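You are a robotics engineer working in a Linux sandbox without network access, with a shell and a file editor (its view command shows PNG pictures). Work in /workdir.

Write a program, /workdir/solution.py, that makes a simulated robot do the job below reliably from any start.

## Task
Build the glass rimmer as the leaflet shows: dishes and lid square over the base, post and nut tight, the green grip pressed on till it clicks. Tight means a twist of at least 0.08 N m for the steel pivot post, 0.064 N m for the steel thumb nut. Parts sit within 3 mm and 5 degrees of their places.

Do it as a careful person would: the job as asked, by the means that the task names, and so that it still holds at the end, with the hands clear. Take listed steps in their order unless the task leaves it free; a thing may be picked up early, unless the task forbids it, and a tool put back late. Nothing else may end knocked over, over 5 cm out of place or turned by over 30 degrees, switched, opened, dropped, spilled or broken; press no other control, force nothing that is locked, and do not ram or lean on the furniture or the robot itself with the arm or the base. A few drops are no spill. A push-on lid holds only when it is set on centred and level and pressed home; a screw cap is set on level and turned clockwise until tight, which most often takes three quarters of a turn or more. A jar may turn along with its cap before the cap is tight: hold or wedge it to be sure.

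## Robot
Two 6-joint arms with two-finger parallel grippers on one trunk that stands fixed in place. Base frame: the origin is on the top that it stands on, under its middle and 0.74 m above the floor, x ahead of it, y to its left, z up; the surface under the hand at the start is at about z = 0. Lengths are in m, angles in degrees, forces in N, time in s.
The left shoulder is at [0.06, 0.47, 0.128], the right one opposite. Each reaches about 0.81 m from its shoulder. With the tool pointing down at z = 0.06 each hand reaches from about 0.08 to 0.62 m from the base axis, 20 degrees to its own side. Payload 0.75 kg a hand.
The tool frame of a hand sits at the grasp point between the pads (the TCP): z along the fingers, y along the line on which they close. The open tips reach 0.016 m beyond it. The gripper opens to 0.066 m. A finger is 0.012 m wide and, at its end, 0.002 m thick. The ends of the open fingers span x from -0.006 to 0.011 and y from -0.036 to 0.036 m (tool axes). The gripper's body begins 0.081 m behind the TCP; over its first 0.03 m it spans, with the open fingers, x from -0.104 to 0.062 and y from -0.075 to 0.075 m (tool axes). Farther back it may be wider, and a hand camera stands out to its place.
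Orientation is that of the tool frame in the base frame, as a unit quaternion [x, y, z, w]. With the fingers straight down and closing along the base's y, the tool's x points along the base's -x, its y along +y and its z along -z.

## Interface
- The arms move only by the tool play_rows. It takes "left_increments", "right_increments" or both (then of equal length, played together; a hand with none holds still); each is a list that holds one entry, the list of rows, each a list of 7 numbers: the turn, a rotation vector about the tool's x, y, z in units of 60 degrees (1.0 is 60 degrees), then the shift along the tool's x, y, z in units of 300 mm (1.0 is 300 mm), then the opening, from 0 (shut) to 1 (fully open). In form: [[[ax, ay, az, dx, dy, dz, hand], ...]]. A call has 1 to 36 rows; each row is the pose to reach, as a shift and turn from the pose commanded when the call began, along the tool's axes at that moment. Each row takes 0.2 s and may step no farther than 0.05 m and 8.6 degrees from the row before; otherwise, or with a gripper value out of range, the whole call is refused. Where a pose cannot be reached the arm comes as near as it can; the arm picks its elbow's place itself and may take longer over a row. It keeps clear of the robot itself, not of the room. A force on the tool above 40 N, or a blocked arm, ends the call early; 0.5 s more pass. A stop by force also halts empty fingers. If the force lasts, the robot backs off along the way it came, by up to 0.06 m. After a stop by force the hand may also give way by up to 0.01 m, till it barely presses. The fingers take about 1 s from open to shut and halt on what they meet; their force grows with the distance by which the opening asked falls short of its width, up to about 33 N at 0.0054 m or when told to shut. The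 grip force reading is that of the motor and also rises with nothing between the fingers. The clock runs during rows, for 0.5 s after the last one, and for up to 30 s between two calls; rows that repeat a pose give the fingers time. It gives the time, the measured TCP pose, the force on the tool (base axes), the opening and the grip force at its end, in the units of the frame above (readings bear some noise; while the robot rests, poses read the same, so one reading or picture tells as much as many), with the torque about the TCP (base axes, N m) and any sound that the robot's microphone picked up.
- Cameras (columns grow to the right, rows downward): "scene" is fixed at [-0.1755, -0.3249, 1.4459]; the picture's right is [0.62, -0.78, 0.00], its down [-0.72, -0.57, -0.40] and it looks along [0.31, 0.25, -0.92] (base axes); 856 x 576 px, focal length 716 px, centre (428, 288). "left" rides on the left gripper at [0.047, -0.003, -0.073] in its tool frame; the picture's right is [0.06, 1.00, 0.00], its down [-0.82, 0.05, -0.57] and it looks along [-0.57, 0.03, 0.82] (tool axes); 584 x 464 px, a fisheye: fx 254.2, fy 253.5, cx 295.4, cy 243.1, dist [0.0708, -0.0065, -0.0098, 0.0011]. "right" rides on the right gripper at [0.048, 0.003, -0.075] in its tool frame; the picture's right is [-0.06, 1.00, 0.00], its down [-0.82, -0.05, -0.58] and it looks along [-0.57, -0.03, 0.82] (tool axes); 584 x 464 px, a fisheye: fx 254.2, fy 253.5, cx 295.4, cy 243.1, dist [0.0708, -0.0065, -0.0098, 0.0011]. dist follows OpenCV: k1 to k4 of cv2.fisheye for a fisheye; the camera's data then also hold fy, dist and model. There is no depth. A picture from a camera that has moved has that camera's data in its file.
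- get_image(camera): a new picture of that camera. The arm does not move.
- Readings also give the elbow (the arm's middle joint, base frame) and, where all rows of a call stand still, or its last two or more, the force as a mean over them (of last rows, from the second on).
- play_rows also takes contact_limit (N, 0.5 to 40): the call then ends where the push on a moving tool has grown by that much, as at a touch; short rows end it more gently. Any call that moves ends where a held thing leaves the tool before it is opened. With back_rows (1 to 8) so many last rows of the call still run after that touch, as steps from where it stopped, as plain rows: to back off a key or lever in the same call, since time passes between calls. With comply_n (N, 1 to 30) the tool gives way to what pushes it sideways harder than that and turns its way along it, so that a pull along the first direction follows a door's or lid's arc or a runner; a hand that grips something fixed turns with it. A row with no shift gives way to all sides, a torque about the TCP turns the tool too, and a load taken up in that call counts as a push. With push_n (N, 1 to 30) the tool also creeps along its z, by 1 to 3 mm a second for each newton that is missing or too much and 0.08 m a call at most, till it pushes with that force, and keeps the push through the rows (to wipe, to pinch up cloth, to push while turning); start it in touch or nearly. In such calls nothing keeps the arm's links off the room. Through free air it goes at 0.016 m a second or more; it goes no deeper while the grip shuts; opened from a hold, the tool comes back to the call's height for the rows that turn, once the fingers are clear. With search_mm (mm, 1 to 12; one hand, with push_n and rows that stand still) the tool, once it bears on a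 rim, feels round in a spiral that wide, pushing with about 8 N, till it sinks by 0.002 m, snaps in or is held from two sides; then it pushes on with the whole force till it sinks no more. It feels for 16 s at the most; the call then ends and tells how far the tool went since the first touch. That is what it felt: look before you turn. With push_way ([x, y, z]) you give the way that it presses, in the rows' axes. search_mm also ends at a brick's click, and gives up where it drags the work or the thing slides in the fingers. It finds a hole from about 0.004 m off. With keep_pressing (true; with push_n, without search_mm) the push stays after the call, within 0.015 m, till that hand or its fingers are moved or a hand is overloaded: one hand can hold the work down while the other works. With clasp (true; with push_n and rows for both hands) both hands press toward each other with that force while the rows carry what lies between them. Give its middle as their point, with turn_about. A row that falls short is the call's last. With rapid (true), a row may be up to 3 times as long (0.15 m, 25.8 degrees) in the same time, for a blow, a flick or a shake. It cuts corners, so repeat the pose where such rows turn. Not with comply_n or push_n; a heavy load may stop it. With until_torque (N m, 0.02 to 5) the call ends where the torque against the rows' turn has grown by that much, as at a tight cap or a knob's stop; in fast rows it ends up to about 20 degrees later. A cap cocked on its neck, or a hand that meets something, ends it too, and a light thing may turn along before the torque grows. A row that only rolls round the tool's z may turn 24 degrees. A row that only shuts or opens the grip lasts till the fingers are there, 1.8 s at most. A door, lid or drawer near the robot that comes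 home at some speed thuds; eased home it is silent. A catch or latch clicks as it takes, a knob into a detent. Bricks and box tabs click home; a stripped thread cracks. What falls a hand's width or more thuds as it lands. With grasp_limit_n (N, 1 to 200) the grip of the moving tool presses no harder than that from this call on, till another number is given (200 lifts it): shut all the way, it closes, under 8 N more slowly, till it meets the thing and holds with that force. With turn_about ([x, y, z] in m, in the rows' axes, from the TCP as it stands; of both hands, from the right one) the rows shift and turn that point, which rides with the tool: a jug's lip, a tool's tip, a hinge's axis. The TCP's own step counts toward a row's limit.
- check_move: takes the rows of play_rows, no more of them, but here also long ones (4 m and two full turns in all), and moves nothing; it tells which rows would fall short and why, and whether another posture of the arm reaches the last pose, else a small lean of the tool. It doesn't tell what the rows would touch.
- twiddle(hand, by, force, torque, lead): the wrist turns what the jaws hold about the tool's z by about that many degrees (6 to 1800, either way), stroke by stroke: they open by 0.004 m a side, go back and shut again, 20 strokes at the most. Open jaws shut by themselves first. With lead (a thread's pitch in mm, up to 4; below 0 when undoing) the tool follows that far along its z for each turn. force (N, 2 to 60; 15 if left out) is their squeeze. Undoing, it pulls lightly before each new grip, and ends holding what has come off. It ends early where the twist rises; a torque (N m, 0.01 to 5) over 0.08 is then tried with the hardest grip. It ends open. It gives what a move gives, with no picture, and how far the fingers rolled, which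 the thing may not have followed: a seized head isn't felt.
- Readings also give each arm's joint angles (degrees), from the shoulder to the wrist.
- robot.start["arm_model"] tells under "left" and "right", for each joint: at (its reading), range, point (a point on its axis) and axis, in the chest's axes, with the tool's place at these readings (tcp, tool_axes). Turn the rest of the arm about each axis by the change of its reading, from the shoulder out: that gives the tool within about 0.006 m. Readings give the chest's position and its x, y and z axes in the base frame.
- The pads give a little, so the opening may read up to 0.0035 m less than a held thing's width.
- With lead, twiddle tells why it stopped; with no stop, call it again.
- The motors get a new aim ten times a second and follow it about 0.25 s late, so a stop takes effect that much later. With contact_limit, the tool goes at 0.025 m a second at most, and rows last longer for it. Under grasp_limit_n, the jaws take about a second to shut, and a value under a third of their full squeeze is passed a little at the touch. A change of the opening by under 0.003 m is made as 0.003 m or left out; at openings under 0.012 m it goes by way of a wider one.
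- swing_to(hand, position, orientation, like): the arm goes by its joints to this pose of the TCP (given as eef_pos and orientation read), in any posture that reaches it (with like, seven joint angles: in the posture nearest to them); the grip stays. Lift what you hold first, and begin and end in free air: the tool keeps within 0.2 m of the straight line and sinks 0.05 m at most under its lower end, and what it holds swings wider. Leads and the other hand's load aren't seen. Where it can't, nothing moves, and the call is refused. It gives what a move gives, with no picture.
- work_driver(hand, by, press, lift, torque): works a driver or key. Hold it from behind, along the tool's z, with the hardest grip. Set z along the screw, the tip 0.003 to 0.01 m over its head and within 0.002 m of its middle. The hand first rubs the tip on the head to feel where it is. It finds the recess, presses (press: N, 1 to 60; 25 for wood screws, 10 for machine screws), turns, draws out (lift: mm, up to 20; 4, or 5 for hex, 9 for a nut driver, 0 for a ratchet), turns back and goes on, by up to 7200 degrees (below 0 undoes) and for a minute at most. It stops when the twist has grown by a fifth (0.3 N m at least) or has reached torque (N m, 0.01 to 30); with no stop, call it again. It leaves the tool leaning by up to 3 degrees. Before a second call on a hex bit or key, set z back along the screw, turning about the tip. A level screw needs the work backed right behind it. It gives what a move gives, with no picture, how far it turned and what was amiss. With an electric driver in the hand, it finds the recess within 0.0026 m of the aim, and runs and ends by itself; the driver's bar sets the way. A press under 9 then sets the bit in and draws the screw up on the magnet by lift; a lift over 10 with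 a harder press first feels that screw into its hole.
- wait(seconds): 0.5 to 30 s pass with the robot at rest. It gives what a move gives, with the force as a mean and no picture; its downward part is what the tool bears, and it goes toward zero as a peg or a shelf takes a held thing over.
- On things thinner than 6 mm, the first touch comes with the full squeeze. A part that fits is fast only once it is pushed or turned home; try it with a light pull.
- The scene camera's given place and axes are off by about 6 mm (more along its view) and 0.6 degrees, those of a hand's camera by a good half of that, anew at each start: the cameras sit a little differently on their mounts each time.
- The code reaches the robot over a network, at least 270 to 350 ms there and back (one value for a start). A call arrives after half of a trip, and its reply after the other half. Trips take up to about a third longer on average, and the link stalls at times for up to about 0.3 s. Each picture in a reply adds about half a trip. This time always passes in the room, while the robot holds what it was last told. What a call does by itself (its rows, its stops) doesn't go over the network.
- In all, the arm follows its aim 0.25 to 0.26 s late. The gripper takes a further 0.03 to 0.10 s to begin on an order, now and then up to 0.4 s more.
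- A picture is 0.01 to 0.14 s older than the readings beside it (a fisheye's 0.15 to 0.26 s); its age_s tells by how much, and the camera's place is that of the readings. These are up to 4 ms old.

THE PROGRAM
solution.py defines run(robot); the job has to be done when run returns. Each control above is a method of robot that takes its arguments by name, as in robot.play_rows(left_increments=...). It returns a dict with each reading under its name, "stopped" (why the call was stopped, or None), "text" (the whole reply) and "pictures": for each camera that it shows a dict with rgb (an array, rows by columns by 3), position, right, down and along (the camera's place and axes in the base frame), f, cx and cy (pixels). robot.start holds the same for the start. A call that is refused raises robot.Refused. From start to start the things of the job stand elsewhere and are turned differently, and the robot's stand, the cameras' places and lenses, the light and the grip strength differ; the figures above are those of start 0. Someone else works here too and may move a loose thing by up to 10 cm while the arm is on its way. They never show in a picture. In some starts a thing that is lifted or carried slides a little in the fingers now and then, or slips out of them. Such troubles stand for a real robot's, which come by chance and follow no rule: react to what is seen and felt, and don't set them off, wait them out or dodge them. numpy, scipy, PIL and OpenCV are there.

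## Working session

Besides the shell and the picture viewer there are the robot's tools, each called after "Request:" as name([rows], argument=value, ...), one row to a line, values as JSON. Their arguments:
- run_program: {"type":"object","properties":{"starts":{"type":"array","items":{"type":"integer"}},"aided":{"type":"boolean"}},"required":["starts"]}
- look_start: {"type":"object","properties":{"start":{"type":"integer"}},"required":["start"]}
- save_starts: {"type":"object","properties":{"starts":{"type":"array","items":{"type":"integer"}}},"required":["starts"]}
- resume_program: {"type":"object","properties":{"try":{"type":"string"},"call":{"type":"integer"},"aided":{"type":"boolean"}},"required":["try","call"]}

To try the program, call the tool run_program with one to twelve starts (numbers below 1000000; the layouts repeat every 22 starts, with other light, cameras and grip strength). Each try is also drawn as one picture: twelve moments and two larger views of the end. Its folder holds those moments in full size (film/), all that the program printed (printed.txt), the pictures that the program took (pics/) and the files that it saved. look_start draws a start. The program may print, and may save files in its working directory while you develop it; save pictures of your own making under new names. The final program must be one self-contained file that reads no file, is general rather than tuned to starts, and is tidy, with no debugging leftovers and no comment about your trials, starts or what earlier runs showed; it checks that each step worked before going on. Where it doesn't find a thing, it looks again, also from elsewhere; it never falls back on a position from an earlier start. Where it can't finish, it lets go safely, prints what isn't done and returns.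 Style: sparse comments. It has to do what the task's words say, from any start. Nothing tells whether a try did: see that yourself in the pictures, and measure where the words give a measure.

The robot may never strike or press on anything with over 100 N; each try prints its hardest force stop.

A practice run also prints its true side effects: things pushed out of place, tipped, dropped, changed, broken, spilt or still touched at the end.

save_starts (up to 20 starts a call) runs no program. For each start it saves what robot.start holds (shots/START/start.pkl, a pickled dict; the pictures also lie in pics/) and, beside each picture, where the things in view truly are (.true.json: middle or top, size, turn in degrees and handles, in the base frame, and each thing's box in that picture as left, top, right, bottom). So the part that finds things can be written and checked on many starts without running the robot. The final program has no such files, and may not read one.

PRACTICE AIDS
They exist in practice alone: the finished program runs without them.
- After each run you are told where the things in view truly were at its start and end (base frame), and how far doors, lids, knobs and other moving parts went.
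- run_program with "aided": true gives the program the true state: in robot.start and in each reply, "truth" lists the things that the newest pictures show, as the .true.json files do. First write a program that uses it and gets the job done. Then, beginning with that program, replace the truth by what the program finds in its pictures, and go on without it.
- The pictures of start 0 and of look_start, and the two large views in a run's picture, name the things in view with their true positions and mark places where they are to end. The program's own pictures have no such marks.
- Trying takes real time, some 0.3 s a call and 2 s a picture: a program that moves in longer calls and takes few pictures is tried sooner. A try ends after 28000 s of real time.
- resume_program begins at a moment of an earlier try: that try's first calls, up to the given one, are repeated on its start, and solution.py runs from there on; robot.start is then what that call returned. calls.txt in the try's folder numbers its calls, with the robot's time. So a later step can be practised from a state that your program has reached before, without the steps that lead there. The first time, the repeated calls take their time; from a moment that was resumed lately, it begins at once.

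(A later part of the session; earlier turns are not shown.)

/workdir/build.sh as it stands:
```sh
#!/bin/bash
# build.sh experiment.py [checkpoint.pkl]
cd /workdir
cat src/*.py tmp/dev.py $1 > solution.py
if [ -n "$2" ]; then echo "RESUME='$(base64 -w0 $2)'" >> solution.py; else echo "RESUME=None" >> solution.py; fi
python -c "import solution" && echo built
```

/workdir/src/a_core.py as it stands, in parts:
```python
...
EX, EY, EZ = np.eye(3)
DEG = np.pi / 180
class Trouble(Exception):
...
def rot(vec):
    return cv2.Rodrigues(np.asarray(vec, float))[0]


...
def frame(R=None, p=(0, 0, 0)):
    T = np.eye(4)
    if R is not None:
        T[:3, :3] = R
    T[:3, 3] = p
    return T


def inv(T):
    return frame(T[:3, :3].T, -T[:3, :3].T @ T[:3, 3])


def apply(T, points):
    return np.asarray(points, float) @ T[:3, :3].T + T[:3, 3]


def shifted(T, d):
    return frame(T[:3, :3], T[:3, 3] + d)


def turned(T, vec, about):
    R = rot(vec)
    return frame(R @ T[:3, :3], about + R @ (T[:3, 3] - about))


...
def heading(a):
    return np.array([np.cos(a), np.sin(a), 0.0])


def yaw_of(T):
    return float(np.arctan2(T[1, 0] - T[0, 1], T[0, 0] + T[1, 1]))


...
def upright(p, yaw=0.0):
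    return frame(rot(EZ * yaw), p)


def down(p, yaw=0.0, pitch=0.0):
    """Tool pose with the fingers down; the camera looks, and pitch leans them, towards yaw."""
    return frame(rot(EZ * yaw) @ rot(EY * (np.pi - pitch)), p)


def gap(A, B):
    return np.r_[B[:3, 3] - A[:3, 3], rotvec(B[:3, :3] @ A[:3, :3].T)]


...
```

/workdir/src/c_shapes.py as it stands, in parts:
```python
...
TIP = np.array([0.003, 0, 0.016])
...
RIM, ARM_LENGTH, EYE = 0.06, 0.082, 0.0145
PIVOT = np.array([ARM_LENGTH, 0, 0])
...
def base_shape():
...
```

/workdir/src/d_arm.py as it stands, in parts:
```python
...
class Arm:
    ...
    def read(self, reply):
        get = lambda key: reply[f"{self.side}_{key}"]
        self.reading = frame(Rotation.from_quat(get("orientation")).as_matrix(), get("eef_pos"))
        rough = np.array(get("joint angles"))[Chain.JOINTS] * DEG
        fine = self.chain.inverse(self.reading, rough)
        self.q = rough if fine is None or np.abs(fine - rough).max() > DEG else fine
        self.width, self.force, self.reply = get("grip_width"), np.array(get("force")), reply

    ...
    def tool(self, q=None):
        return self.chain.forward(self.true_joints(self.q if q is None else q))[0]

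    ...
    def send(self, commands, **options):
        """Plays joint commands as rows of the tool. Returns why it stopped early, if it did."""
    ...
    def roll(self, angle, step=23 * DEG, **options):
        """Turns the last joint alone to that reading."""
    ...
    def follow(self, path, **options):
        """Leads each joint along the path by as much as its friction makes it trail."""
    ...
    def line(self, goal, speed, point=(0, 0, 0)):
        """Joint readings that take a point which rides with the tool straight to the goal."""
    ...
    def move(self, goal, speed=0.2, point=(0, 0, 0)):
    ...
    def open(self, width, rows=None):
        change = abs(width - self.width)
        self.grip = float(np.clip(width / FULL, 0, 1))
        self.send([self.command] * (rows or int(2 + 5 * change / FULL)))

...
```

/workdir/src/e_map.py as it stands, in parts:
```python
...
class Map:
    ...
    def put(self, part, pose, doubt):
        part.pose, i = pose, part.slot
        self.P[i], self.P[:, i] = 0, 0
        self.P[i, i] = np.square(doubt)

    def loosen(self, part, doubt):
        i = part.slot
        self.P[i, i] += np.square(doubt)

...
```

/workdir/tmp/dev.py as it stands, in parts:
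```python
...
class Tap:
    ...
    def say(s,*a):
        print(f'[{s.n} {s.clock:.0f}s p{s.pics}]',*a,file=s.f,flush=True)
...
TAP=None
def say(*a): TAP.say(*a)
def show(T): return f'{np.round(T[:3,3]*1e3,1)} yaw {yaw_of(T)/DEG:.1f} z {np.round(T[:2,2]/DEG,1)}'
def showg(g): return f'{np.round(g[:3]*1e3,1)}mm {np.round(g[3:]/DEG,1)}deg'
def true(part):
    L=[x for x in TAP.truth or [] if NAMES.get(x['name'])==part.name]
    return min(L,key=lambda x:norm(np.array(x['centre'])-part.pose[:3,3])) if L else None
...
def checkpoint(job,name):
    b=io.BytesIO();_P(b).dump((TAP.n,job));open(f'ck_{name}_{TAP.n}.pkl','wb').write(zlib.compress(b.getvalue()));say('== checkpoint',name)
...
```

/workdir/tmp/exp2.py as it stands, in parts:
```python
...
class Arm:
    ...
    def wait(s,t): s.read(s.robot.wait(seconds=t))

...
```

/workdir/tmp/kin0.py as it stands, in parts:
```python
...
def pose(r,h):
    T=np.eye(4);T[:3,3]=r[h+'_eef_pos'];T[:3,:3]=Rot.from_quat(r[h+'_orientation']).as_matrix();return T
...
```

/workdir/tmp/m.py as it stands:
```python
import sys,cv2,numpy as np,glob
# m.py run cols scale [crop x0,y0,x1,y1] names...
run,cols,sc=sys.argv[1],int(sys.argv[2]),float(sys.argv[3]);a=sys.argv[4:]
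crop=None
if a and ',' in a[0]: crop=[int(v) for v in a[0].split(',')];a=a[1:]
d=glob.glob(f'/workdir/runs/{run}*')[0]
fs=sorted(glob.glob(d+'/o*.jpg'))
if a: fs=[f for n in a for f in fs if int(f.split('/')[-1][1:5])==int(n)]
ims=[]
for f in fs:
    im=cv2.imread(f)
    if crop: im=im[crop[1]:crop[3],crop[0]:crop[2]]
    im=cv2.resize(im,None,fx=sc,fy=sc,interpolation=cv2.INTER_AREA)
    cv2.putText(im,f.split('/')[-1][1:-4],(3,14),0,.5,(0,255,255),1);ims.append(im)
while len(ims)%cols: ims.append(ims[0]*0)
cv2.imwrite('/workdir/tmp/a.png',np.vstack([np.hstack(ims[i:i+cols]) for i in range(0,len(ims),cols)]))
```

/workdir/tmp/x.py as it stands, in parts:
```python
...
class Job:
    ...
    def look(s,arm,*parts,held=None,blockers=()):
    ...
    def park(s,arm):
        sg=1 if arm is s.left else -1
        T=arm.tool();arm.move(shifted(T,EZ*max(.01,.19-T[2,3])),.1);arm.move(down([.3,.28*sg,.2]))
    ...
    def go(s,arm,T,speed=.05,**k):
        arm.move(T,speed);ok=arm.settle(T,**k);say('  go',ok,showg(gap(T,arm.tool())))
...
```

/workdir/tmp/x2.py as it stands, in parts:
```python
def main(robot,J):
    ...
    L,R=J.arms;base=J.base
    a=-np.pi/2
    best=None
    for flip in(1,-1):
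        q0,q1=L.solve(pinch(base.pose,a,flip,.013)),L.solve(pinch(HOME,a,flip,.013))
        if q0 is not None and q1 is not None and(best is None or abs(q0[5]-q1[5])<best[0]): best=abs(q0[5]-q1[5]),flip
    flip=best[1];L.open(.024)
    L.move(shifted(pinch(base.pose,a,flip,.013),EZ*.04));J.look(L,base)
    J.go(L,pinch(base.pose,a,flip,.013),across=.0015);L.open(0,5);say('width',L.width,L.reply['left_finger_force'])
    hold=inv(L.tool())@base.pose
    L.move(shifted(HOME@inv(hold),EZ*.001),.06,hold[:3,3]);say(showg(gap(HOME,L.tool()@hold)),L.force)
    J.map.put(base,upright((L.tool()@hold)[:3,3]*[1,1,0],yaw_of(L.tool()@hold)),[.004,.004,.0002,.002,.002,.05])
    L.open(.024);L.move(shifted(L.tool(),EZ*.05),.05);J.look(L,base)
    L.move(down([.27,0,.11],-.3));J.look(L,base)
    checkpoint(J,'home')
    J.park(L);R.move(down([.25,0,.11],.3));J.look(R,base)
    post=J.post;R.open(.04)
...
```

```bash
cd /workdir && cut -c1-330 runs/017_start12/log.txt
```

```text
[88 0s p0] start q [75.5 30.8 70.4 -2.  77.7 79.8] lag [ 0.   0.7  0.5  0.3 -0.6 -0.4] [194.1   9.5  97.8] yaw -10.2 z [-1.7  0.2] 0.013 [ 2.2  5.7 11.2] [-0.39, 0.23, -0.09] [-1.6, 7.5, 16.7]
[89 0s p1]      TRUE [0.196, 0.007, 0.066] 166.0 0 [0.013, 0.12] [277.  -1.   0.] yaw 175.0 tilt 0
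[90 177s p1] turned q [ 75.5  30.8  70.4  -2.1  77.5 159.6] lag [-0.   0.7  0.4  0.4 -0.4  0.4] [194.2   9.8  97.6] yaw 64.5 z [-1.6  0.2] 0.0132 [-0.7 -7.1  4.3] [0.09, -0.03, 0.13] [-1.4, 7.5, 17.2]
[91 177s p2]      TRUE [0.196, 0.007, 0.066] 86.0 0 [0.013, 0.119] [277.  -1.   0.] yaw 175.0 tilt 0
[93 183s p2] back q [  75.5   31.4   70.8   -2.1   77.  -159. ] lag [-0.   0.1  0.   0.5  0.1 -1. ] [194.1   9.4  90.3] yaw 137.1 z [-1.7 -0.2] 0.0243 [-0.9 -3.9 -0.2] [0.12, -0.16, -0.09] [-1.5, 8.2, 16.9]
[94 185s p2] shut q [  75.5   31.3   70.9   -2.1   76.9 -159.6] lag [-0.   0.2 -0.1  0.5  0.2 -0.4] [194.    9.2  90.3] yaw 135.7 z [-1.7 -0.2] 0.013 [-0.1 -2.   0.3] [0.14, 0.02, -0.1] [-0.7, 7.6, 17.4]
[95 185s p3]      TRUE [0.196, 0.007, 0.066] 86.0 0 [0.013, 0.119] [277.  -1.   0.] yaw 175.0 tilt 0
[96 190s p3] turned q [ 75.5  31.6  70.6  -2.1  77.4 159.2] lag [ 0.  -0.1  0.3  0.5 -0.3  0.8] [194.5   8.7  89.5] yaw 119.5 z [-1.8 -0.7] 0.0132 [-0.8 -3.4 -0.3] [0.24, -0.26, 0.16] [-2.8, 8.5, 15.8]
[97 190s p4]      TRUE [0.196, 0.007, 0.065] 129.0 0 [0.012, 0.118] [277.  -1.   0.] yaw 175.0 tilt 0
[99 196s p4] back q [  75.5   31.6   70.8   -2.    77.2 -159.1] lag [-0.  -0.1  0.   0.4 -0.1 -0.9] [193.7   8.7  88.6] yaw 154.8 z [-2.  -0.6] 0.0243 [0.4 0.9 0.8] [-0.17, -0.05, -0.11] [-1.8, 9.0, 16.2]
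[100 197s p4] shut q [  75.5   31.5   71.    -2.    76.9 -159.6] lag [ 0.  -0.  -0.1  0.4  0.1 -0.4] [194.1   8.8  88.6] yaw 146.3 z [-1.9 -0.4] 0.013 [-0.9 -2.9 -1.1] [0.08, -0.15, -0.14] [-2.0, 8.0, 16.6]
[101 197s p5]      TRUE [0.196, 0.007, 0.065] 129.0 0 [0.012, 0.118] [277.  -1.   0.] yaw 175.0 tilt 0
[102 204s p5] turned q [ 75.5  31.7  70.8  -2.1  77.  159.6] lag [ 0.  -0.2  0.   0.4  0.1  0.4] [194.3   9.1  88. ] yaw 111.2 z [-1.8 -0.5] 0.0132 [-0.4 -0.9  0.7] [0.14, -0.05, 0.13] [-1.7, 7.7, 16.6]
[103 204s p6]      TRUE [0.196, 0.007, 0.064] 171.0 0 [0.011, 0.117] [277.  -1.   0.] yaw 175.0 tilt 0
[105 210s p6] back q [  75.5   31.7   70.8   -2.    77.2 -159.4] lag [ 0.  -0.2  0.1  0.4 -0.1 -0.6] [193.8   9.   88.3] yaw 154.3 z [-2.  -0.6] 0.0243 [-0.9 -0.4  0.3] [-0.07, 0.04, -0.07] [-2.9, 8.7, 16.2]
[106 211s p6] shut q [  75.5   31.7   70.7   -2.1   77.3 -159.8] lag [ 0.  -0.2  0.2  0.4 -0.2 -0.2] [194.2   8.9  88.3] yaw 159.9 z [-1.9 -0.7] 0.013 [-0.9 -3.9  0.3] [0.09, -0.12, 0.06] [-2.6, 7.3, 16.7]
[107 211s p7]      TRUE [0.196, 0.007, 0.064] 171.0 0 [0.011, 0.117] [277.  -1.   0.] yaw 175.0 tilt 0
[108 217s p7] turned q [ 75.5  31.7  70.8  -2.1  77.1 159.5] lag [ 0.  -0.2  0.   0.5 -0.   0.5] [194.4   8.7  87.5] yaw 120.3 z [-1.8 -0.7] 0.0132 [-0.4 -2.7  0.5] [0.28, -0.17, 0.14] [-1.2, 7.8, 16.6]
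[109 217s p8]      TRUE [0.196, 0.006, 0.063] -151.0 0 [0.009, 0.116] [277.  -1.   0.] yaw 175.0 tilt 0
[111 223s p8] back q [  75.5   31.7   70.8   -2.    77.2 -159.2] lag [ 0.  -0.2  0.   0.3 -0.1 -0.8] [193.9   8.4  87.7] yaw 161.6 z [-2.  -0.7] 0.0243 [-0.5 -3.1  0.8] [-0.11, 0.03, -0.13] [-2.0, 8.7, 16.5]
[112 225s p8] shut q [  75.4   31.6   70.9   -2.    77.2 -160. ] lag [ 0.1 -0.1 -0.   0.3 -0.1 -0. ] [194.3   8.1  87.7] yaw 160.1 z [-2.  -0.7] 0.0132 [-1.5 -7.6 -0.6] [0.12, -0.14, -0.1] [-2.6, 7.3, 16.4]
[113 225s p9]      TRUE [0.196, 0.006, 0.063] -151.0 0 [0.009, 0.116] [277.  -1.   0.] yaw 175.0 tilt 0
[114 231s p9] turned q [ 75.4  31.7  70.9  -2.1  77.2 159.1] lag [ 0.1 -0.2 -0.1  0.5 -0.2  0.9] [194.8   7.5  87. ] yaw 130.3 z [-1.9 -0.9] 0.0132 [ 0.2 -1.5 -0.1] [0.23, -0.24, 0.18] [-1.6, 7.0, 16.2]
[115 231s p10]      TRUE [0.196, 0.006, 0.062] -113.0 0 [0.008, 0.115] [277.  -2.   0.] yaw 175.0 tilt 0
[117 236s p10] back q [  75.5   31.7   71.2   -2.1   76.9 -159.1] lag [ 0.  -0.2 -0.4  0.4  0.2 -0.9] [193.8   7.7  85.4] yaw 168.1 z [-2.  -0.9] 0.0243 [-1.1 -3.2 -2.1] [-0.03, -0.08, -0.08] [-1.5, 6.4, 16.7]
[118 238s p10] shut q [  75.5   31.6   71.3   -2.2   76.8 -159.5] lag [ 0.  -0.1 -0.5  0.5  0.3 -0.5] [194.1   7.6  85.5] yaw 167.2 z [-1.9 -0.8] 0.0132 [-0.6  0.1  0.1] [0.08, 0.01, -0.1] [-2.4, 6.4, 15.8]
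[119 238s p11]      TRUE [0.196, 0.006, 0.062] -113.0 0 [0.008, 0.115] [277.  -2.   0.] yaw 175.0 tilt 0
[120 245s p11] turned q [ 75.6  31.8  71.   -2.2  76.8 158.9] lag [-0.  -0.3 -0.1  0.5  0.3  1.1] [194.1   9.2  86.3] yaw 116.3 z [-1.8 -0.6] 0.0135 [-0.6  0.2 -0.1] [0.23, -0.09, 0.26] [-1.9, 8.0, 16.1]
[121 245s p12]      TRUE [0.196, 0.005, 0.061] 166.0 0 [0.008, 0.115] [277.  -2.   0.] yaw 175.0 tilt 0
[123 251s p12] back q [  75.6   31.7   70.7   -2.1   77.2 -159.1] lag [-0.1 -0.2  0.2  0.4 -0.1 -0.9] [193.6   9.   87.9] yaw 161.4 z [-1.9 -0.7] 0.0243 [ 0.2 -0.2 -0.4] [0.09, -0.05, -0.08] [-1.8, 6.6, 15.8]
[124 253s p12] shut q [  75.4   31.7   70.8   -2.2   77.3 -159.8] lag [ 0.1 -0.2  0.   0.5 -0.2 -0.2] [195.    8.   88.1] yaw 166.3 z [-1.9 -0.8] 0.013 [2.2 2.3 1. ] [-0.13, -0.12, -0.12] [-1.2, 7.2, 15.4]
[125 253s p13]      TRUE [0.196, 0.005, 0.061] 166.0 0 [0.008, 0.115] [277.  -2.   0.] yaw 175.0 tilt 0
[126 258s p13]   > play_rows {'until_torque': 0.12} stopped in row 10 (right hand): the held thing left the tool; the commanded pose is now the measured one
[126 258s p13] turned q [77.5 31.6 70.9 -1.1 77.2 46.8] lag [0. 0. 0. 0. 0. 0.] [174.4  13.3  88.3] yaw -15.3 z [-2.8 -0.5] 0.0 [0.5 1.9 0.1] [0.1, -0.1, -0.09] [0.3, 0.9, 0.4]
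[127 258s p14]      TRUE [0.193, 0.024, 0.061] 153.0 0 [0.008, 0.115] [272.  -1.   0.] yaw 163.0 tilt 0
[127 258s p14] == checkpoint tight
```

```bash
cd /workdir && cat > tmp/x3.py <<'E'
def main(robot,J):
    L,R=J.arms;base=J.base;post=J.post
    R.read(robot.start);R.command=R.q+np.array([0,-.1,-.5,.5,.3,-.5])*DEG;R.grip=0
    def st(t):
        x=true(post);r=R.reply;w=robot.wait(seconds=1)
        say(t,'roll %.1f lag %.1f'%(R.q[5]/DEG,(R.command-R.q)[5]/DEG),'tz',r['right_wrist_torque'][2],w['right_wrist_torque'][2],'TRUE',x['centre'],x['yaw'],x['foot_top_z'],true(base)['yaw'],R.width)
    st('start')
    for k in range(18):
        R.roll(R.command[5]+8*DEG,4.1*DEG);st('')
    for k in range(10):
        R.roll(R.command[5]-4*DEG,2.1*DEG);st('')
E
cat tmp/job0.py tmp/x3.py > tmp/x.py; ./build.sh tmp/x.py runs/015_start12/ck_on_88.pkl; sed -n 1,3p runs/017_start12/calls.txt;  tail -2 runs/017_start12/calls.txt
```

```text
built
1 1.7 s play_rows
2 4.2 s play_rows
3 7.3 s play_rows
126 257.8 s play_rows
127 258.2 s get_image
```

Request:
resume_program(try="017_start12", call=119, aided=true)

```text
start 12: the program ran to its end; ended at 328 s after 57 calls; force stops 0; side effects: rim base is still touched; rim post is still touched; picture: runs/018_start12/film.png
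truly, at the start (base frame, m): black rimmer base middle [0.247, 0.029, 0.013], turned 126.0 degrees; yellow sponge ring middle [0.448, -0.456, 0.018], turned 44.0 degrees; white salt dish middle [0.202, -0.287, 0.021], turned -45.0 degrees; brass spacer middle [0.395, 0.262, 0.015], turned -159.0 degrees; pink sugar dish middle [0.426, 0.385, 0.02], turned -90.0 degrees; brass spacer middle [0.485, 0.243, 0.015], turned 159.0 degrees; red spice dish middle [0.275, 0.357, 0.02], turned 101.0 degrees; brass spacer middle [0.33, 0.188, 0.015], turned 11.0 degrees; black rimmer lid middle [0.435, -0.225, 0.022], turned 165.0 degrees; steel pivot post middle [0.315, -0.447, 0.062], turned -179.0 degrees; steel thumb nut middle [0.397, 0.212, 0.018], turned 0.0 degrees; green lid grip middle [0.203, -0.444, 0.019], turned 152.0 degrees; left rimmer board middle [0.348, 0.328, 0.005], turned -90.0 degrees; right rimmer board middle [0.353, -0.351, 0.011], turned -89.0 degrees; rimmer leaflet middle [0.616, 0.383, 0.133], turned -90.0 degrees
truly, at the end (base frame, m): black rimmer base middle [0.258, -0.001, 0.013], turned 176.0 degrees; yellow sponge ring middle [0.447, -0.457, 0.018], turned 44.0 degrees; white salt dish middle [0.202, -0.287, 0.021], turned -45.0 degrees; brass spacer middle [0.395, 0.262, 0.015], turned -159.0 degrees; pink sugar dish middle [0.426, 0.385, 0.02], turned -90.0 degrees; red spice dish middle [0.275, 0.357, 0.02], turned 101.0 degrees; brass spacer middle [0.33, 0.188, 0.015], turned 11.0 degrees; black rimmer lid middle [0.435, -0.226, 0.022], turned 164.0 degrees; steel pivot post middle [0.196, 0.003, 0.061], turned -173.0 degrees; steel thumb nut middle [0.397, 0.212, 0.018], turned 0.0 degrees; green lid grip middle [0.202,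 -0.443, 0.019], turned 152.0 degrees; left rimmer board middle [0.348, 0.328, 0.005], turned -90.0 degrees; right rimmer board middle [0.352, -0.351, 0.011], turned -89.0 degrees
```

```bash
cd /workdir && grep -v '>' runs/018_start12/log.txt | cut -c1-200; grep '>' runs/018_start12/log.txt | head -2
```

```text
[89 241s p0] start roll -159.5 lag -0.5 tz -0.1 -0.07 TRUE [0.196, 0.006, 0.062] -113.0 [0.008, 0.115] 175.0 0.0132
[91 244s p0]  roll -152.5 lag 0.5 tz 0.16 0.14 TRUE [0.196, 0.006, 0.062] -120.0 [0.008, 0.115] 175.0 0.0132
[93 247s p0]  roll -144.3 lag 0.3 tz 0.15 0.14 TRUE [0.196, 0.006, 0.062] -128.0 [0.008, 0.115] 175.0 0.013
[95 250s p0]  roll -136.4 lag 0.4 tz 0.13 0.15 TRUE [0.196, 0.006, 0.062] -136.0 [0.008, 0.115] 175.0 0.013
[97 253s p0]  roll -128.2 lag 0.2 tz 0.12 0.11 TRUE [0.196, 0.006, 0.062] -144.0 [0.008, 0.115] 175.0 0.013
[99 256s p0]  roll -120.4 lag 0.4 tz 0.15 0.12 TRUE [0.196, 0.006, 0.061] -152.0 [0.008, 0.115] 175.0 0.013
[101 260s p0]  roll -112.3 lag 0.3 tz 0.16 0.15 TRUE [0.196, 0.006, 0.061] -160.0 [0.008, 0.115] 175.0 0.013
[103 263s p0]  roll -104.6 lag 0.5 tz 0.21 0.16 TRUE [0.196, 0.005, 0.061] -167.0 [0.008, 0.115] 175.0 0.013
[105 266s p0]  roll -96.8 lag 0.8 tz 0.23 0.23 TRUE [0.196, 0.005, 0.061] -175.0 [0.008, 0.115] 175.0 0.0132
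[107 269s p0]  roll -88.8 lag 0.8 tz 0.27 0.29 TRUE [0.196, 0.005, 0.061] 178.0 [0.008, 0.115] 175.0 0.0132
[109 272s p0]  roll -80.7 lag 0.7 tz 0.31 0.23 TRUE [0.196, 0.005, 0.061] 173.0 [0.008, 0.115] 175.0 0.0132
[111 275s p0]  roll -72.4 lag 0.3 tz 0.26 0.22 TRUE [0.196, 0.005, 0.061] 166.0 [0.008, 0.115] 175.0 0.0132
[113 278s p0]  roll -64.4 lag 0.4 tz 0.27 0.28 TRUE [0.196, 0.005, 0.061] 166.0 [0.008, 0.115] 175.0 0.0132
[115 281s p0]  roll -56.4 lag 0.4 tz 0.27 0.19 TRUE [0.196, 0.005, 0.061] 166.0 [0.008, 0.115] 175.0 0.0132
[117 284s p0]  roll -48.6 lag 0.5 tz 0.31 0.28 TRUE [0.196, 0.005, 0.061] 166.0 [0.008, 0.115] 175.0 0.0132
[119 288s p0]  roll -40.7 lag 0.7 tz 0.28 0.27 TRUE [0.196, 0.005, 0.061] 166.0 [0.008, 0.115] 175.0 0.0132
[121 291s p0]  roll -32.4 lag 0.4 tz 0.25 0.23 TRUE [0.196, 0.005, 0.061] 166.0 [0.008, 0.115] 176.0 0.0132
[123 294s p0]  roll -24.6 lag 0.6 tz 0.35 0.28 TRUE [0.196, 0.004, 0.061] 166.0 [0.008, 0.115] 176.0 0.013
[125 297s p0]  roll -16.7 lag 0.7 tz 0.3 0.26 TRUE [0.196, 0.004, 0.061] 166.0 [0.008, 0.115] 176.0 0.0132
[127 300s p0]  roll -19.2 lag -0.8 tz -0.25 -0.23 TRUE [0.196, 0.003, 0.061] 167.0 [0.008, 0.115] 176.0 0.0132
[129 303s p0]  roll -23.2 lag -0.8 tz -0.21 -0.18 TRUE [0.196, 0.003, 0.061] 167.0 [0.008, 0.115] 176.0 0.0132
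[131 306s p0]  roll -27.0 lag -1.0 tz -0.23 -0.2 TRUE [0.196, 0.003, 0.061] 167.0 [0.008, 0.115] 176.0 0.0132
[133 310s p0]  roll -31.2 lag -0.9 tz -0.24 -0.2 TRUE [0.196, 0.003, 0.061] 167.0 [0.008, 0.115] 176.0 0.0132
[135 313s p0]  roll -35.0 lag -1.1 tz -0.28 -0.27 TRUE [0.196, 0.003, 0.061] 169.0 [0.008, 0.115] 176.0 0.0132
[137 316s p0]  roll -38.9 lag -1.2 tz -0.28 -0.33 TRUE [0.196, 0.003, 0.061] 171.0 [0.008, 0.115] 176.0 0.0132
[139 319s p0]  roll -42.9 lag -1.1 tz -0.28 -0.25 TRUE [0.196, 0.003, 0.061] 175.0 [0.008, 0.115] 176.0 0.0132
[141 322s p0]  roll -47.0 lag -1.0 tz -0.27 -0.23 TRUE [0.196, 0.003, 0.061] 179.0 [0.008, 0.115] 176.0 0.0132
[143 325s p0]  roll -51.2 lag -0.8 tz -0.22 -0.22 TRUE [0.196, 0.003, 0.061] -177.0 [0.008, 0.115] 176.0 0.0132
[145 328s p0]  roll -55.4 lag -0.7 tz -0.19 -0.22 TRUE [0.196, 0.003, 0.061] -173.0 [0.008, 0.115] 176.0 0.0132
[89 241s p0]   > wait {'seconds': 1} 
[91 244s p0]   > wait {'seconds': 1} 
```

```bash
cd /workdir
cat > tmp/job1.py <<'E'
def grasp_of(part,yaw):
    P=part.pose
    if part.kind=='sponge': return P@down(heading(yaw-yaw_of(P)+np.pi/2)*.039+EZ*.008,yaw-yaw_of(P))@frame(None,-TIP)
    if part.eyed: return P@down(PIVOT+EZ*.0015,np.pi)@frame(None,-TIP)
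    if part.kind=='nut': return P@down(EZ*.005,yaw-yaw_of(P))@frame(None,[-.001,0,-.016])
    return P@down(EZ*.003,yaw-yaw_of(P))@frame(None,-TIP)
def pick(J,arm,part,yaw=0,force=None):
    arm.open(.045)
    G=grasp_of(part,yaw);arm.move(shifted(G,EZ*(.17-G[2,3])));J.look(arm,part)
    arm.move(shifted(grasp_of(part,yaw),EZ*.03),.08);J.look(arm,part)
    J.go(arm,grasp_of(part,yaw),across=.001);J.look(arm,part)
    part.hold=inv(arm.tool())@part.pose;arm.grip=0
    arm.send([arm.command]*4,grasp_limit_n=force or 200);say('width',arm.width,arm.reply[arm.side+'_finger_force'],'hold',show(part.hold))
    J.look(arm,held=part);arm.move(shifted(arm.tool(),EZ*.04),.04);J.look(arm,held=part)
    arm.move(shifted(arm.tool(),EZ*(.17-arm.tool()[2,3])),.1);checkpoint(J,'held')
def thread(J,arm,part,z):
    base,post=J.base,J.post;bl=[(p.shape,p.pose) for p in J.done]
    def aim(h):
        at=post.pose[:3,3]*[1,1,0]+EZ*h;yaw=yaw_of(base.pose)
        if part.eyed: return upright(at-heading(yaw)*ARM_LENGTH,yaw)@inv(part.hold)
        T=upright(at)@inv(part.hold);return turned(T,-EZ*yaw_of(T@frame(rot(EY*np.pi))),at)
    see=lambda:J.look(arm,post,base,held=part,blockers=bl)
    arm.move(aim(.135),.15);see()
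    J.go(arm,aim(.119));see()
    J.go(arm,aim(.105),.03);see()
    J.go(arm,aim(.104),.03);see()
    checkpoint(J,'tip')
    arm.follow(arm.line(aim(.088),.02));say('pushed',showg(gap(aim(.088),arm.tool())),arm.force);see()
    if gap(aim(.088),arm.tool())[2]>.008: say('STUCK');raise Trouble()
    arm.follow(arm.line(aim(z+.008),.04));say('down',showg(gap(aim(z+.008),arm.tool())),arm.force);see()
    J.go(arm,aim(z+.001),.02);see();say(arm.force)
    arm.open(.04);J.map.put(part,part.pose,[.002,.002,.002,.02,.02,.04]);J.look(arm,part,post,base,blockers=bl)
    arm.move(shifted(arm.tool(),EZ*(.16-arm.tool()[2,3])),.06);J.look(arm,part,post,base,blockers=bl);say(true(part));J.done.append(part);checkpoint(J,'placed')
E
cat > tmp/x3.py <<'E'
def main(robot,J):
    L,R=J.arms;base=J.base;post=J.post
    R.read(robot.start);R.command=R.q+np.array([0,-.3,-.1,.5,.3,1.1])*DEG;R.grip=0;TAP.n=121
    R.open(.04);R.move(shifted(R.tool(),EZ*.07),.06);R.move(down([.2,-.02,.16]))
    J.park(L);L.open(.04)
    base.shape.edges=base_shape().edges;base.shape.rods=base_shape().rods;base.shape.tubes=base_shape().tubes
    J.map.put(post,upright(apply(base.pose,PIVOT+EZ*.0075)),[.002,.002,.0005,.002,.002,.001]);J.map.loosen(base,[.002,.002,0,0,0,.02]);J.look(R,post,base)
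    R.move(down([.22,0,.14]));J.look(R,post,base)
    sp=J.parts[2];pick(J,R,sp,0,force=8)
    def aim(z):
        T=upright(base.pose[:3,3]*[1,1,0]+EZ*z)@inv(sp.hold);return turned(T,-EZ*yaw_of(T@frame(rot(EY*np.pi))),base.pose[:3,3])
    R.move(down([.32,-.12,.17]));R.move(aim(.05),.1);J.look(R,base,held=sp)
    J.go(R,aim(.03));J.look(R,base,held=sp)
    J.go(R,aim(.010));J.look(R,base,held=sp)
    R.open(.032);R.move(shifted(R.tool(),EZ*.04),.04);R.move(down([.27,0,.15]))
    J.map.put(sp,upright(base.pose[:3,3]+EZ*.006),[.003,.003,.002,.01,.01,.001]);J.look(R,base,sp,post)
    J.done.append(sp);checkpoint(J,'sponge')
    d=J.parts[3];J.map.loosen(d,[0,0,.003,.1,.1,0]);R.move(down([.25,-.2,.17]));J.look(R,d);pick(J,R,d);thread(J,R,d,.0275)
E
cat tmp/job0.py tmp/job1.py tmp/x3.py > tmp/x.py; ./build.sh tmp/x.py runs/015_start12/ck_on_88.pkl
```

```text
built
```

Request:
resume_program(try="017_start12", call=121, aided=true)

```text
start 12: the program ran to its end; ended at 426 s after 108 calls; force stops 0; side effects: none; picture: runs/019_start12/film.png
truly, at the start (base frame, m): black rimmer base middle [0.247, 0.029, 0.013], turned 126.0 degrees; yellow sponge ring middle [0.448, -0.456, 0.018], turned 44.0 degrees; white salt dish middle [0.202, -0.287, 0.021], turned -45.0 degrees; brass spacer middle [0.395, 0.262, 0.015], turned -159.0 degrees; pink sugar dish middle [0.426, 0.385, 0.02], turned -90.0 degrees; brass spacer middle [0.485, 0.243, 0.015], turned 159.0 degrees; red spice dish middle [0.275, 0.357, 0.02], turned 101.0 degrees; brass spacer middle [0.33, 0.188, 0.015], turned 11.0 degrees; black rimmer lid middle [0.435, -0.225, 0.022], turned 165.0 degrees; steel pivot post middle [0.315, -0.447, 0.062], turned -179.0 degrees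; steel thumb nut middle [0.397, 0.212, 0.018], turned 0.0 degrees; green lid grip middle [0.203, -0.444, 0.019], turned 152.0 degrees; left rimmer board middle [0.348, 0.328, 0.005], turned -90.0 degrees; right rimmer board middle [0.353, -0.351, 0.011], turned -89.0 degrees; rimmer leaflet middle [0.616, 0.383, 0.133], turned -90.0 degrees
truly, at the end (base frame, m): black rimmer base middle [0.26, 0.001, 0.013], turned 176.0 degrees; white salt dish middle [0.261, 0.001, 0.037], turned 176.0 degrees; brass spacer middle [0.395, 0.262, 0.015], turned -159.0 degrees; pink sugar dish middle [0.426, 0.385, 0.02], turned -90.0 degrees; brass spacer middle [0.485, 0.243, 0.015], turned 159.0 degrees; red spice dish middle [0.275, 0.357, 0.02], turned 101.0 degrees; black rimmer lid middle [0.435, -0.226, 0.022], turned 164.0 degrees; steel pivot post middle [0.197, 0.005, 0.061], turned 166.0 degrees; steel thumb nut middle [0.397, 0.212, 0.018], turned 0.0 degrees; green lid grip middle [0.202, -0.443, 0.019], turned 152.0 degrees; left rimmer board middle [0.348, 0.328, 0.005], turned -90.0 degrees; rimmer leaflet middle [0.616, 0.383, 0.133], turned -90.0 degrees; right rimmer board middle [0.352, -0.351, 0.011], turned -89.0 degrees
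```

```bash
cd /workdir && cut -c1-200 runs/019_start12/log.txt | sed 's/look right //; s/  */ /g'
```

```text
[129 265s p2] steel post 0.69 1.00 innov [-0.8 -3.2 1.2]mm [-0.1 0.2 0. ]deg now [195.1 7.5 7.6] yaw -0.0 z [ 0. -0.] TRUE [196. 5. 8.] yaw 166.0 tilt 0
[129 265s p2] black base 0.62 0.87 innov [-0. -2.4 -0.1]mm [-0.1 0.2 -0.1]deg now [277.1 0.9 0. ] yaw 174.9 z [-0. -0.] TRUE [277. -2. 0.] yaw 175.0 tilt 0
[131 268s p3] steel post 0.68 1.00 innov [-0.4 -0.2 1.6]mm [ 0.1 0.1 -0. ]deg now [195.1 7.6 7.7] yaw -0.0 z [-0. -0.] TRUE [196. 5. 8.] yaw 166.0 tilt 0
[131 268s p3] black base 0.64 0.78 innov [ 0.2 0.2 -0.1]mm [0.2 0.1 0.2]deg now [277.2 0.9 -0. ] yaw 175.0 z [-0. -0.] TRUE [277. -2. 0.] yaw 175.0 tilt 0
[134 275s p4] yellow sponge 0.76 0.99 innov [-4.6 -3.3 0.8]mm [-0.7 -0.1 -0.1]deg now [ 445. -458.2 9.5] yaw 44.0 z [-0. 0.] TRUE [ 447. -457. 9.] yaw 44.0 tilt 0
[136 279s p5] yellow sponge 0.67 0.80 innov [ 0.5 1.2 -0.3]mm [-0.6 -0.1 0.1]deg now [ 445.1 -457.1 9.2] yaw 44.0 z [-0. 0.1] TRUE [ 447. -457. 9.] yaw 44.0 tilt 0
[145 292s p5] go False [-0.2 0.8 -1.6]mm [ 0.3 0.4 -0. ]deg
[147 292s p7] yellow sponge 0.63 0.73 innov [ 0.2 0. -0.2]mm [-0.6 -0.1 0. ]deg now [ 445.1 -456.9 9. ] yaw 44.0 z [-0.1 0.2] TRUE [ 447. -457. 9.] yaw 44.0 tilt 0
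[148 297s p7] width 0.0235 4.9 hold [ 3.1 -39.8 22.4] yaw 159.6 z [0.3 0.5]
[149 297s p8] held yellow sponge 0.35 0.60 change [ 0.3 -0.7 -3.7]mm [-1. -0.5 -0.2]deg now [ 445. -458.5 13.4] yaw 44.4 z [-0.6 -0.6] TRUE [ 449. -456. 9.] yaw 44.0 tilt 0
[153 301s p11] held yellow sponge 0.19 0.60 change [0.3 0.1 3.8]mm [ 0.3 1.7 -0.1]deg now [ 445.5 -457.8 42.5] yaw 44.4 z [2.2 0.8] TRUE [ 451. -456. 46.] yaw 46.0 tilt 1
[154 305s p11] == checkpoint held
[157 314s p12] held yellow sponge 0.26 0.60 change [3.9 1.1 2.9]mm [ 0.3 -1.3 0. ]deg now [272.2 2.5 50.5] yaw 44.2 z [-1.6 0.5] TRUE [280. 0. 52.] yaw 46.0 tilt 1
[157 314s p12] black base 0.59 0.36 innov [-0.7 -0.6 -0.6]mm [-0. 0. 1.]deg now [276.9 1.4 -0. ] yaw 175.5 z [ 0. -0.] TRUE [277. -2. 0.] yaw 175.0 tilt 0
[166 328s p12] go False [0.8 0.5 0.3]mm [ 0.6 -0.1 0.2]deg
[167 328s p13] held yellow sponge 0.48 0.66 change [6.3 0.9 9.8]mm [-0.9 -3.7 -0.9]deg now [271.4 3.2 20.1] yaw 45.2 z [-3.8 -1.5] TRUE [281. 0. 28.] yaw 46.0 tilt 0
[167 328s p13] black base 0.58 0.24 innov [-0.1 0.1 1. ]mm [-0.3 0.3 -0. ]deg now [277. 1.5 -0. ] yaw 175.5 z [ 0. -0.] TRUE [277. -2. 0.] yaw 175.0 tilt 0
[172 335s p13] go True [-0.5 -0.3 0.3]mm [-0.1 0.3 0.1]deg
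[174 335s p15] held yellow sponge 0.40 0.67 change [ 2.7 0.7 -2.4]mm [ 0.7 -3.8 1.5]deg now [274.7 1.4 12.6] yaw 43.7 z [-3.5 0.9] TRUE [285. -1. 20.] yaw 40.0 tilt 12
[174 335s p15] black base 0.70 0.52 innov [ 1.6 0.1 -0.6]mm [-0.1 0. 0.6]deg now [277.3 1.7 -0. ] yaw 175.7 z [ 0. -0.] TRUE [279. -0. 0.] yaw 176.0 tilt 0
[178 344s p16] black base 0.56 0.93 innov [0.4 0.2 0.9]mm [ 0.2 -0.2 -0.3]deg now [277.2 1.6 -0. ] yaw 175.7 z [ 0. -0.] TRUE [279. -0. 0.] yaw 176.0 tilt 0
[178 344s p16] yellow sponge 0.69 0.92 innov [ 8. -0.2 14.1]mm [-0.5 -3.9 0.1]deg now [284.3 1.6 15.5] yaw -0.0 z [-0.9 0.1] TRUE [286. -1. 18.] yaw 42.0 tilt 12
[178 344s p16] steel post 0.73 1.00 innov [ 0.6 -0.3 0.4]mm [ 0.2 0.4 -0. ]deg now [193.6 8.2 7.6] yaw -0.0 z [ 0. -0.] TRUE [197. 5. 8.] yaw 166.0 tilt 0
[178 344s p16] == checkpoint sponge
[180 348s p17] white dish 0.78 0.96 innov [-2.1 3.9 -1.6]mm [ 0.2 -8.1 -0.4]deg now [ 187.8 -271.5 8.6] yaw -45.2 z [-8. -0.] TRUE [ 189. -274. 10.] yaw -45.0 tilt 8
[184 357s p19] white dish 0.73 0.83 innov [-0.4 -2.7 0.6]mm [-0.1 0.5 0. ]deg now [ 187.4 -272.1 8.7] yaw -45.2 z [-7.8 -0.1] TRUE [ 189. -274. 10.] yaw -45.0 tilt 8
[187 362s p21] white dish 0.73 0.72 innov [1. 0.6 0.3]mm [-0. 0.1 0.1]deg now [ 187.8 -272.1 8.4] yaw -45.1 z [-7.8 -0.1] TRUE [ 189. -274. 10.] yaw -45.0 tilt 8
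[189 366s p21] go True [ 0.3 0.5 -0.8]mm [-0.1 0.1 0.5]deg
[191 366s p23] white dish 0.70 0.69 innov [ 0.5 0.1 -0. ]mm [-0.1 0.1 -0. ]deg now [ 187.9 -272.2 8.2] yaw -45.1 z [-7.9 -0. ] TRUE [ 189. -274. 10.] yaw -45.0 tilt 8
[192 370s p23] width 0.028 28.2 hold [-81. -1.4 16.5] yaw -57.7 z [0. 0.1]
[194 370s p25] held white dish 0.66 0.47 change [-0.2 -0.2 -0.6]mm [-0.2 -0.5 0.6]deg now [ 186.8 -272.6 8.1] yaw -45.7 z [-7.1 -0. ] TRUE [ 188. -274. 10.] yaw -46.0 tilt 7
[198 374s p28] held white dish 0.59 0.48 change [-0. -0.1 0. ]mm [-0.1 -0. 0. ]deg now [ 186.1 -275.6 45.6] yaw -46.2 z [-6.6 -0.2] TRUE [ 187. -277. 47.] yaw -46.0 tilt 7
[199 378s p28] == checkpoint held
[202 387s p29] held white dish 0.64 0.48 change [-0.3 0. 0.7]mm [-0.1 0. 0. ]deg now [272.8 -2.3 135.7] yaw 175.1 z [-0.6 1. ] TRUE [274. -5. 134.] yaw 175.0 tilt 2
[202 387s p29] steel post 0.78 1.00 innov [1.7 1.1 0.9]mm [ 0.2 -0.6 0. ]deg now [193.9 7.9 7.6] yaw -0.0 z [ 0. -0.] TRUE [197. 5. 8.] yaw 166.0 tilt 0
[202 387s p29] black base 0.68 0.31 innov [0.8 0.2 0.2]mm [ 0.1 -0.5 -0.1]deg now [275.7 1.6 -0.1] yaw 175.7 z [ 0. -0.] TRUE [279. -0. 0.] yaw 176.0 tilt 0
[211 400s p29] go False [-0.1 -0.9 0.8]mm [ 0. -0.3 -0.1]deg
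[212 400s p30] held white dish 0.64 0.48 change [-0.1 -0. 0.3]mm [0.2 0.2 0. ]deg now [275.8 0.7 119.6] yaw 175.6 z [-0.2 0.1] TRUE [278. -1. 119.] yaw 176.0 tilt 0
[212 400s p30] steel post 0.77 1.00 innov [-0.5 -0.1 1.1]mm [-0. 0.2 -0. ]deg now [193.9 7.8 7.6] yaw -0.0 z [ 0. -0.] TRUE [197. 5. 8.] yaw 166.0 tilt 0
[212 400s p30] black base 0.65 0.30 innov [0.7 0.2 0.3]mm [-0. -0.4 -0. ]deg now [275.8 1.6 -0.1] yaw 175.8 z [ 0. -0.] TRUE [279. -0. 0.] yaw 176.0 tilt 0
[215 406s p30] go True [-0.5 -0.2 -0.3]mm [ 0.1 -0.4 -0.2]deg
[216 406s p31] held white dish 0.63 0.48 change [0. 0. 0.1]mm [ 0.1 0.1 -0.1]deg now [275.3 1.4 105. ] yaw 175.6 z [-0.3 -0. ] TRUE [277. -1. 105.] yaw 176.0 tilt 1
[216 406s p31] steel post 0.68 1.00 innov [-0.4 0.3 0.9]mm [ 0.1 0.4 -0. ]deg now [193.8 7.8 7.6] yaw -0.0 z [ 0. -0.] TRUE [197. 5. 8.] yaw 166.0 tilt 0
[216 406s p31] black base 0.65 0.29 innov [0.8 0.3 0.3]mm [-0.3 -0.5 0.1]deg now [275.8 1.6 -0.1] yaw 175.8 z [ 0. -0.] TRUE [279. -0. 0.] yaw 176.0 tilt 0
[217 408s p31] go True [ 0.4 -0.5 -0.7]mm [-0.2 -0.5 -0.1]deg
[218 408s p32] held white dish 0.63 0.48 change [ 0. -0. 0.]mm [-0.1 0.1 -0. ]deg now [276.5 1.1 104. ] yaw 175.6 z [-0.4 0.1] TRUE [278. -1. 104.] yaw 176.0 tilt 1
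[218 408s p32] steel post 0.70 1.00 innov [-0.1 -0. 0.8]mm [ 0. 0.4 -0. ]deg now [193.8 7.8 7.7] yaw -0.0 z [ 0. -0.] TRUE [197. 5. 8.] yaw 166.0 tilt 0
[218 408s p32] black base 0.64 0.29 innov [0.8 0.4 0.4]mm [-0.2 -0.4 0.2]deg now [275.9 1.7 -0.1] yaw 175.8 z [ 0. -0.] TRUE [279. -0. 0.] yaw 176.0 tilt 0
[218 408s p32] == checkpoint tip
[219 411s p32] pushed [0.5 0.5 1.1]mm [-0.1 -0.3 -0.1]deg [0.1 0.3 3.9]
[220 411s p33] held white dish 0.62 0.48 change [-0.1 -0. 0.1]mm [0.1 0.1 0. ]deg now [276.5 2.2 89.2] yaw 175.5 z [-0.2 0.2] TRUE [279. -0. 90.] yaw 176.0 tilt 1
[220 411s p33] steel post 0.64 1.00 innov [-0.3 0.3 0.3]mm [-0. 0.4 -0. ]deg now [193.7 7.8 7.6] yaw -0.0 z [ 0. -0.] TRUE [197. 5. 8.] yaw 166.0 tilt 0
[220 411s p33] black base 0.61 0.27 innov [ 0.8 -0. 0.1]mm [-0. -0.7 -0.1]deg now [275.9 1.7 -0.1] yaw 175.8 z [ 0. -0.] TRUE [279. -0. 0.] yaw 176.0 tilt 0
[221 415s p33] down [ 0.7 -0.3 -0.9]mm [-0.2 -0.1 -0.2]deg [-3.1 -8.8 0. ]
[222 415s p34] held white dish 0.52 0.48 change [ 0.2 -0.2 -1.4]mm [-0.1 -0.6 0.1]deg now [276.3 0.9 36. ] yaw 175.5 z [-0.7 0.1] TRUE [279. -1. 37.] yaw 176.0 tilt 2
[222 415s p34] steel post 0.63 0.79 innov [ 0.5 0.2 -0.2]mm [-0. 0.2 -0. ]deg now [193.8 7.9 7.6] yaw -0.0 z [ 0. -0.] TRUE [197. 5. 8.] yaw 166.0 tilt 0
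[222 415s p34] black base 0.53 0.20 innov [ 1.1 -0.2 -0.3]mm [ 0.4 0. -0.2]deg now [276. 1.7 -0.1] yaw 175.7 z [ 0. -0.] TRUE [279. -0. 0.] yaw 176.0 tilt 0
[223 417s p34] go True [0.3 0.6 0.8]mm [ 0.1 -0.3 -0.1]deg
[224 417s p35] held white dish 0.56 0.47 change [ 0.2 0.1 -1. ]mm [ 0. -0.7 0. ]deg now [275.7 2.4 30.4] yaw 175.6 z [-1. -0.1] TRUE [279. -0. 30.] yaw 176.0 tilt 1
[224 417s p35] steel post 0.67 0.74 innov [-0.4 0.3 -0.1]mm [-0. 0.2 0. ]deg now [193.7 7.9 7.5] yaw -0.0 z [ 0. -0.] TRUE [197. 5. 8.] yaw 166.0 tilt 0
[224 417s p35] black base 0.53 0.17 innov [ 0.5 -0. 0.2]mm [ 0.1 0.5 -0. ]deg now [276.1 1.7 -0.1] yaw 175.7 z [ 0. -0.] TRUE [279. -0. 0.] yaw 176.0 tilt 0
[224 417s p35] [-0.1 0.7 2.9]
[226 420s p36] white dish 0.59 0.63 innov [ 0.1 0.2 -4.7]mm [-0.2 1.5 0.2]deg now [275.7 2.6 26.3] yaw 175.8 z [0.1 0. ] TRUE [279. -0. 26.] yaw 176.0 tilt 0
[226 420s p36] steel post 0.46 1.00 innov [0. 0.3 0.3]mm [ 0. -0. -0.]deg now [193.8 7.9 7.6] yaw -0.0 z [ 0. -0.] TRUE [197. 5. 8.] yaw 166.0 tilt 0
[226 420s p36] black base 0.49 0.38 innov [ 0.6 0.3 -0.3]mm [-0.3 0.1 0.2]deg now [276.2 1.8 -0. ] yaw 175.7 z [ 0. -0.] TRUE [279. -0. 0.] yaw 176.0 tilt 0
[229 425s p38] white dish 0.67 0.73 innov [ 0.5 -0.7 0.2]mm [ 0.1 0.4 -0. ]deg now [275.7 2.2 26.1] yaw 175.7 z [ 0.3 -0. ] TRUE [279. -0. 26.] yaw 176.0 tilt 0
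[229 425s p38] steel post 0.53 1.00 innov [-3. -0.4 0.9]mm [-0.1 1.8 0. ]deg now [193.4 7.9 7.6] yaw -0.0 z [ 0. -0.] TRUE [197. 5. 8.] yaw 166.0 tilt 0
[229 425s p38] black base 0.66 0.48 innov [ 1.7 0.7 -0.2]mm [ 0.3 -0.1 0.1]deg now [276. 1.8 -0. ] yaw 175.8 z [ 0. -0.] TRUE [279. -0. 0.] yaw 176.0 tilt 0
[229 425s p38] {'name': 'white salt dish', 'centre': [0.261, 0.001, 0.037], 'size': [0.156, 0.12, 0.022], 'yaw': 176.0, 'tilt': 0, 'foot_top_z': [0.026, 0.048]}
[229 425s p38] == checkpoint placed
```

```bash
cd /workdir && python tmp/m.py 019 4 .48 180,150,1000,900 147 149 153 167 178 194 212 218 222 226 229 131
```

```text
(no output)
```

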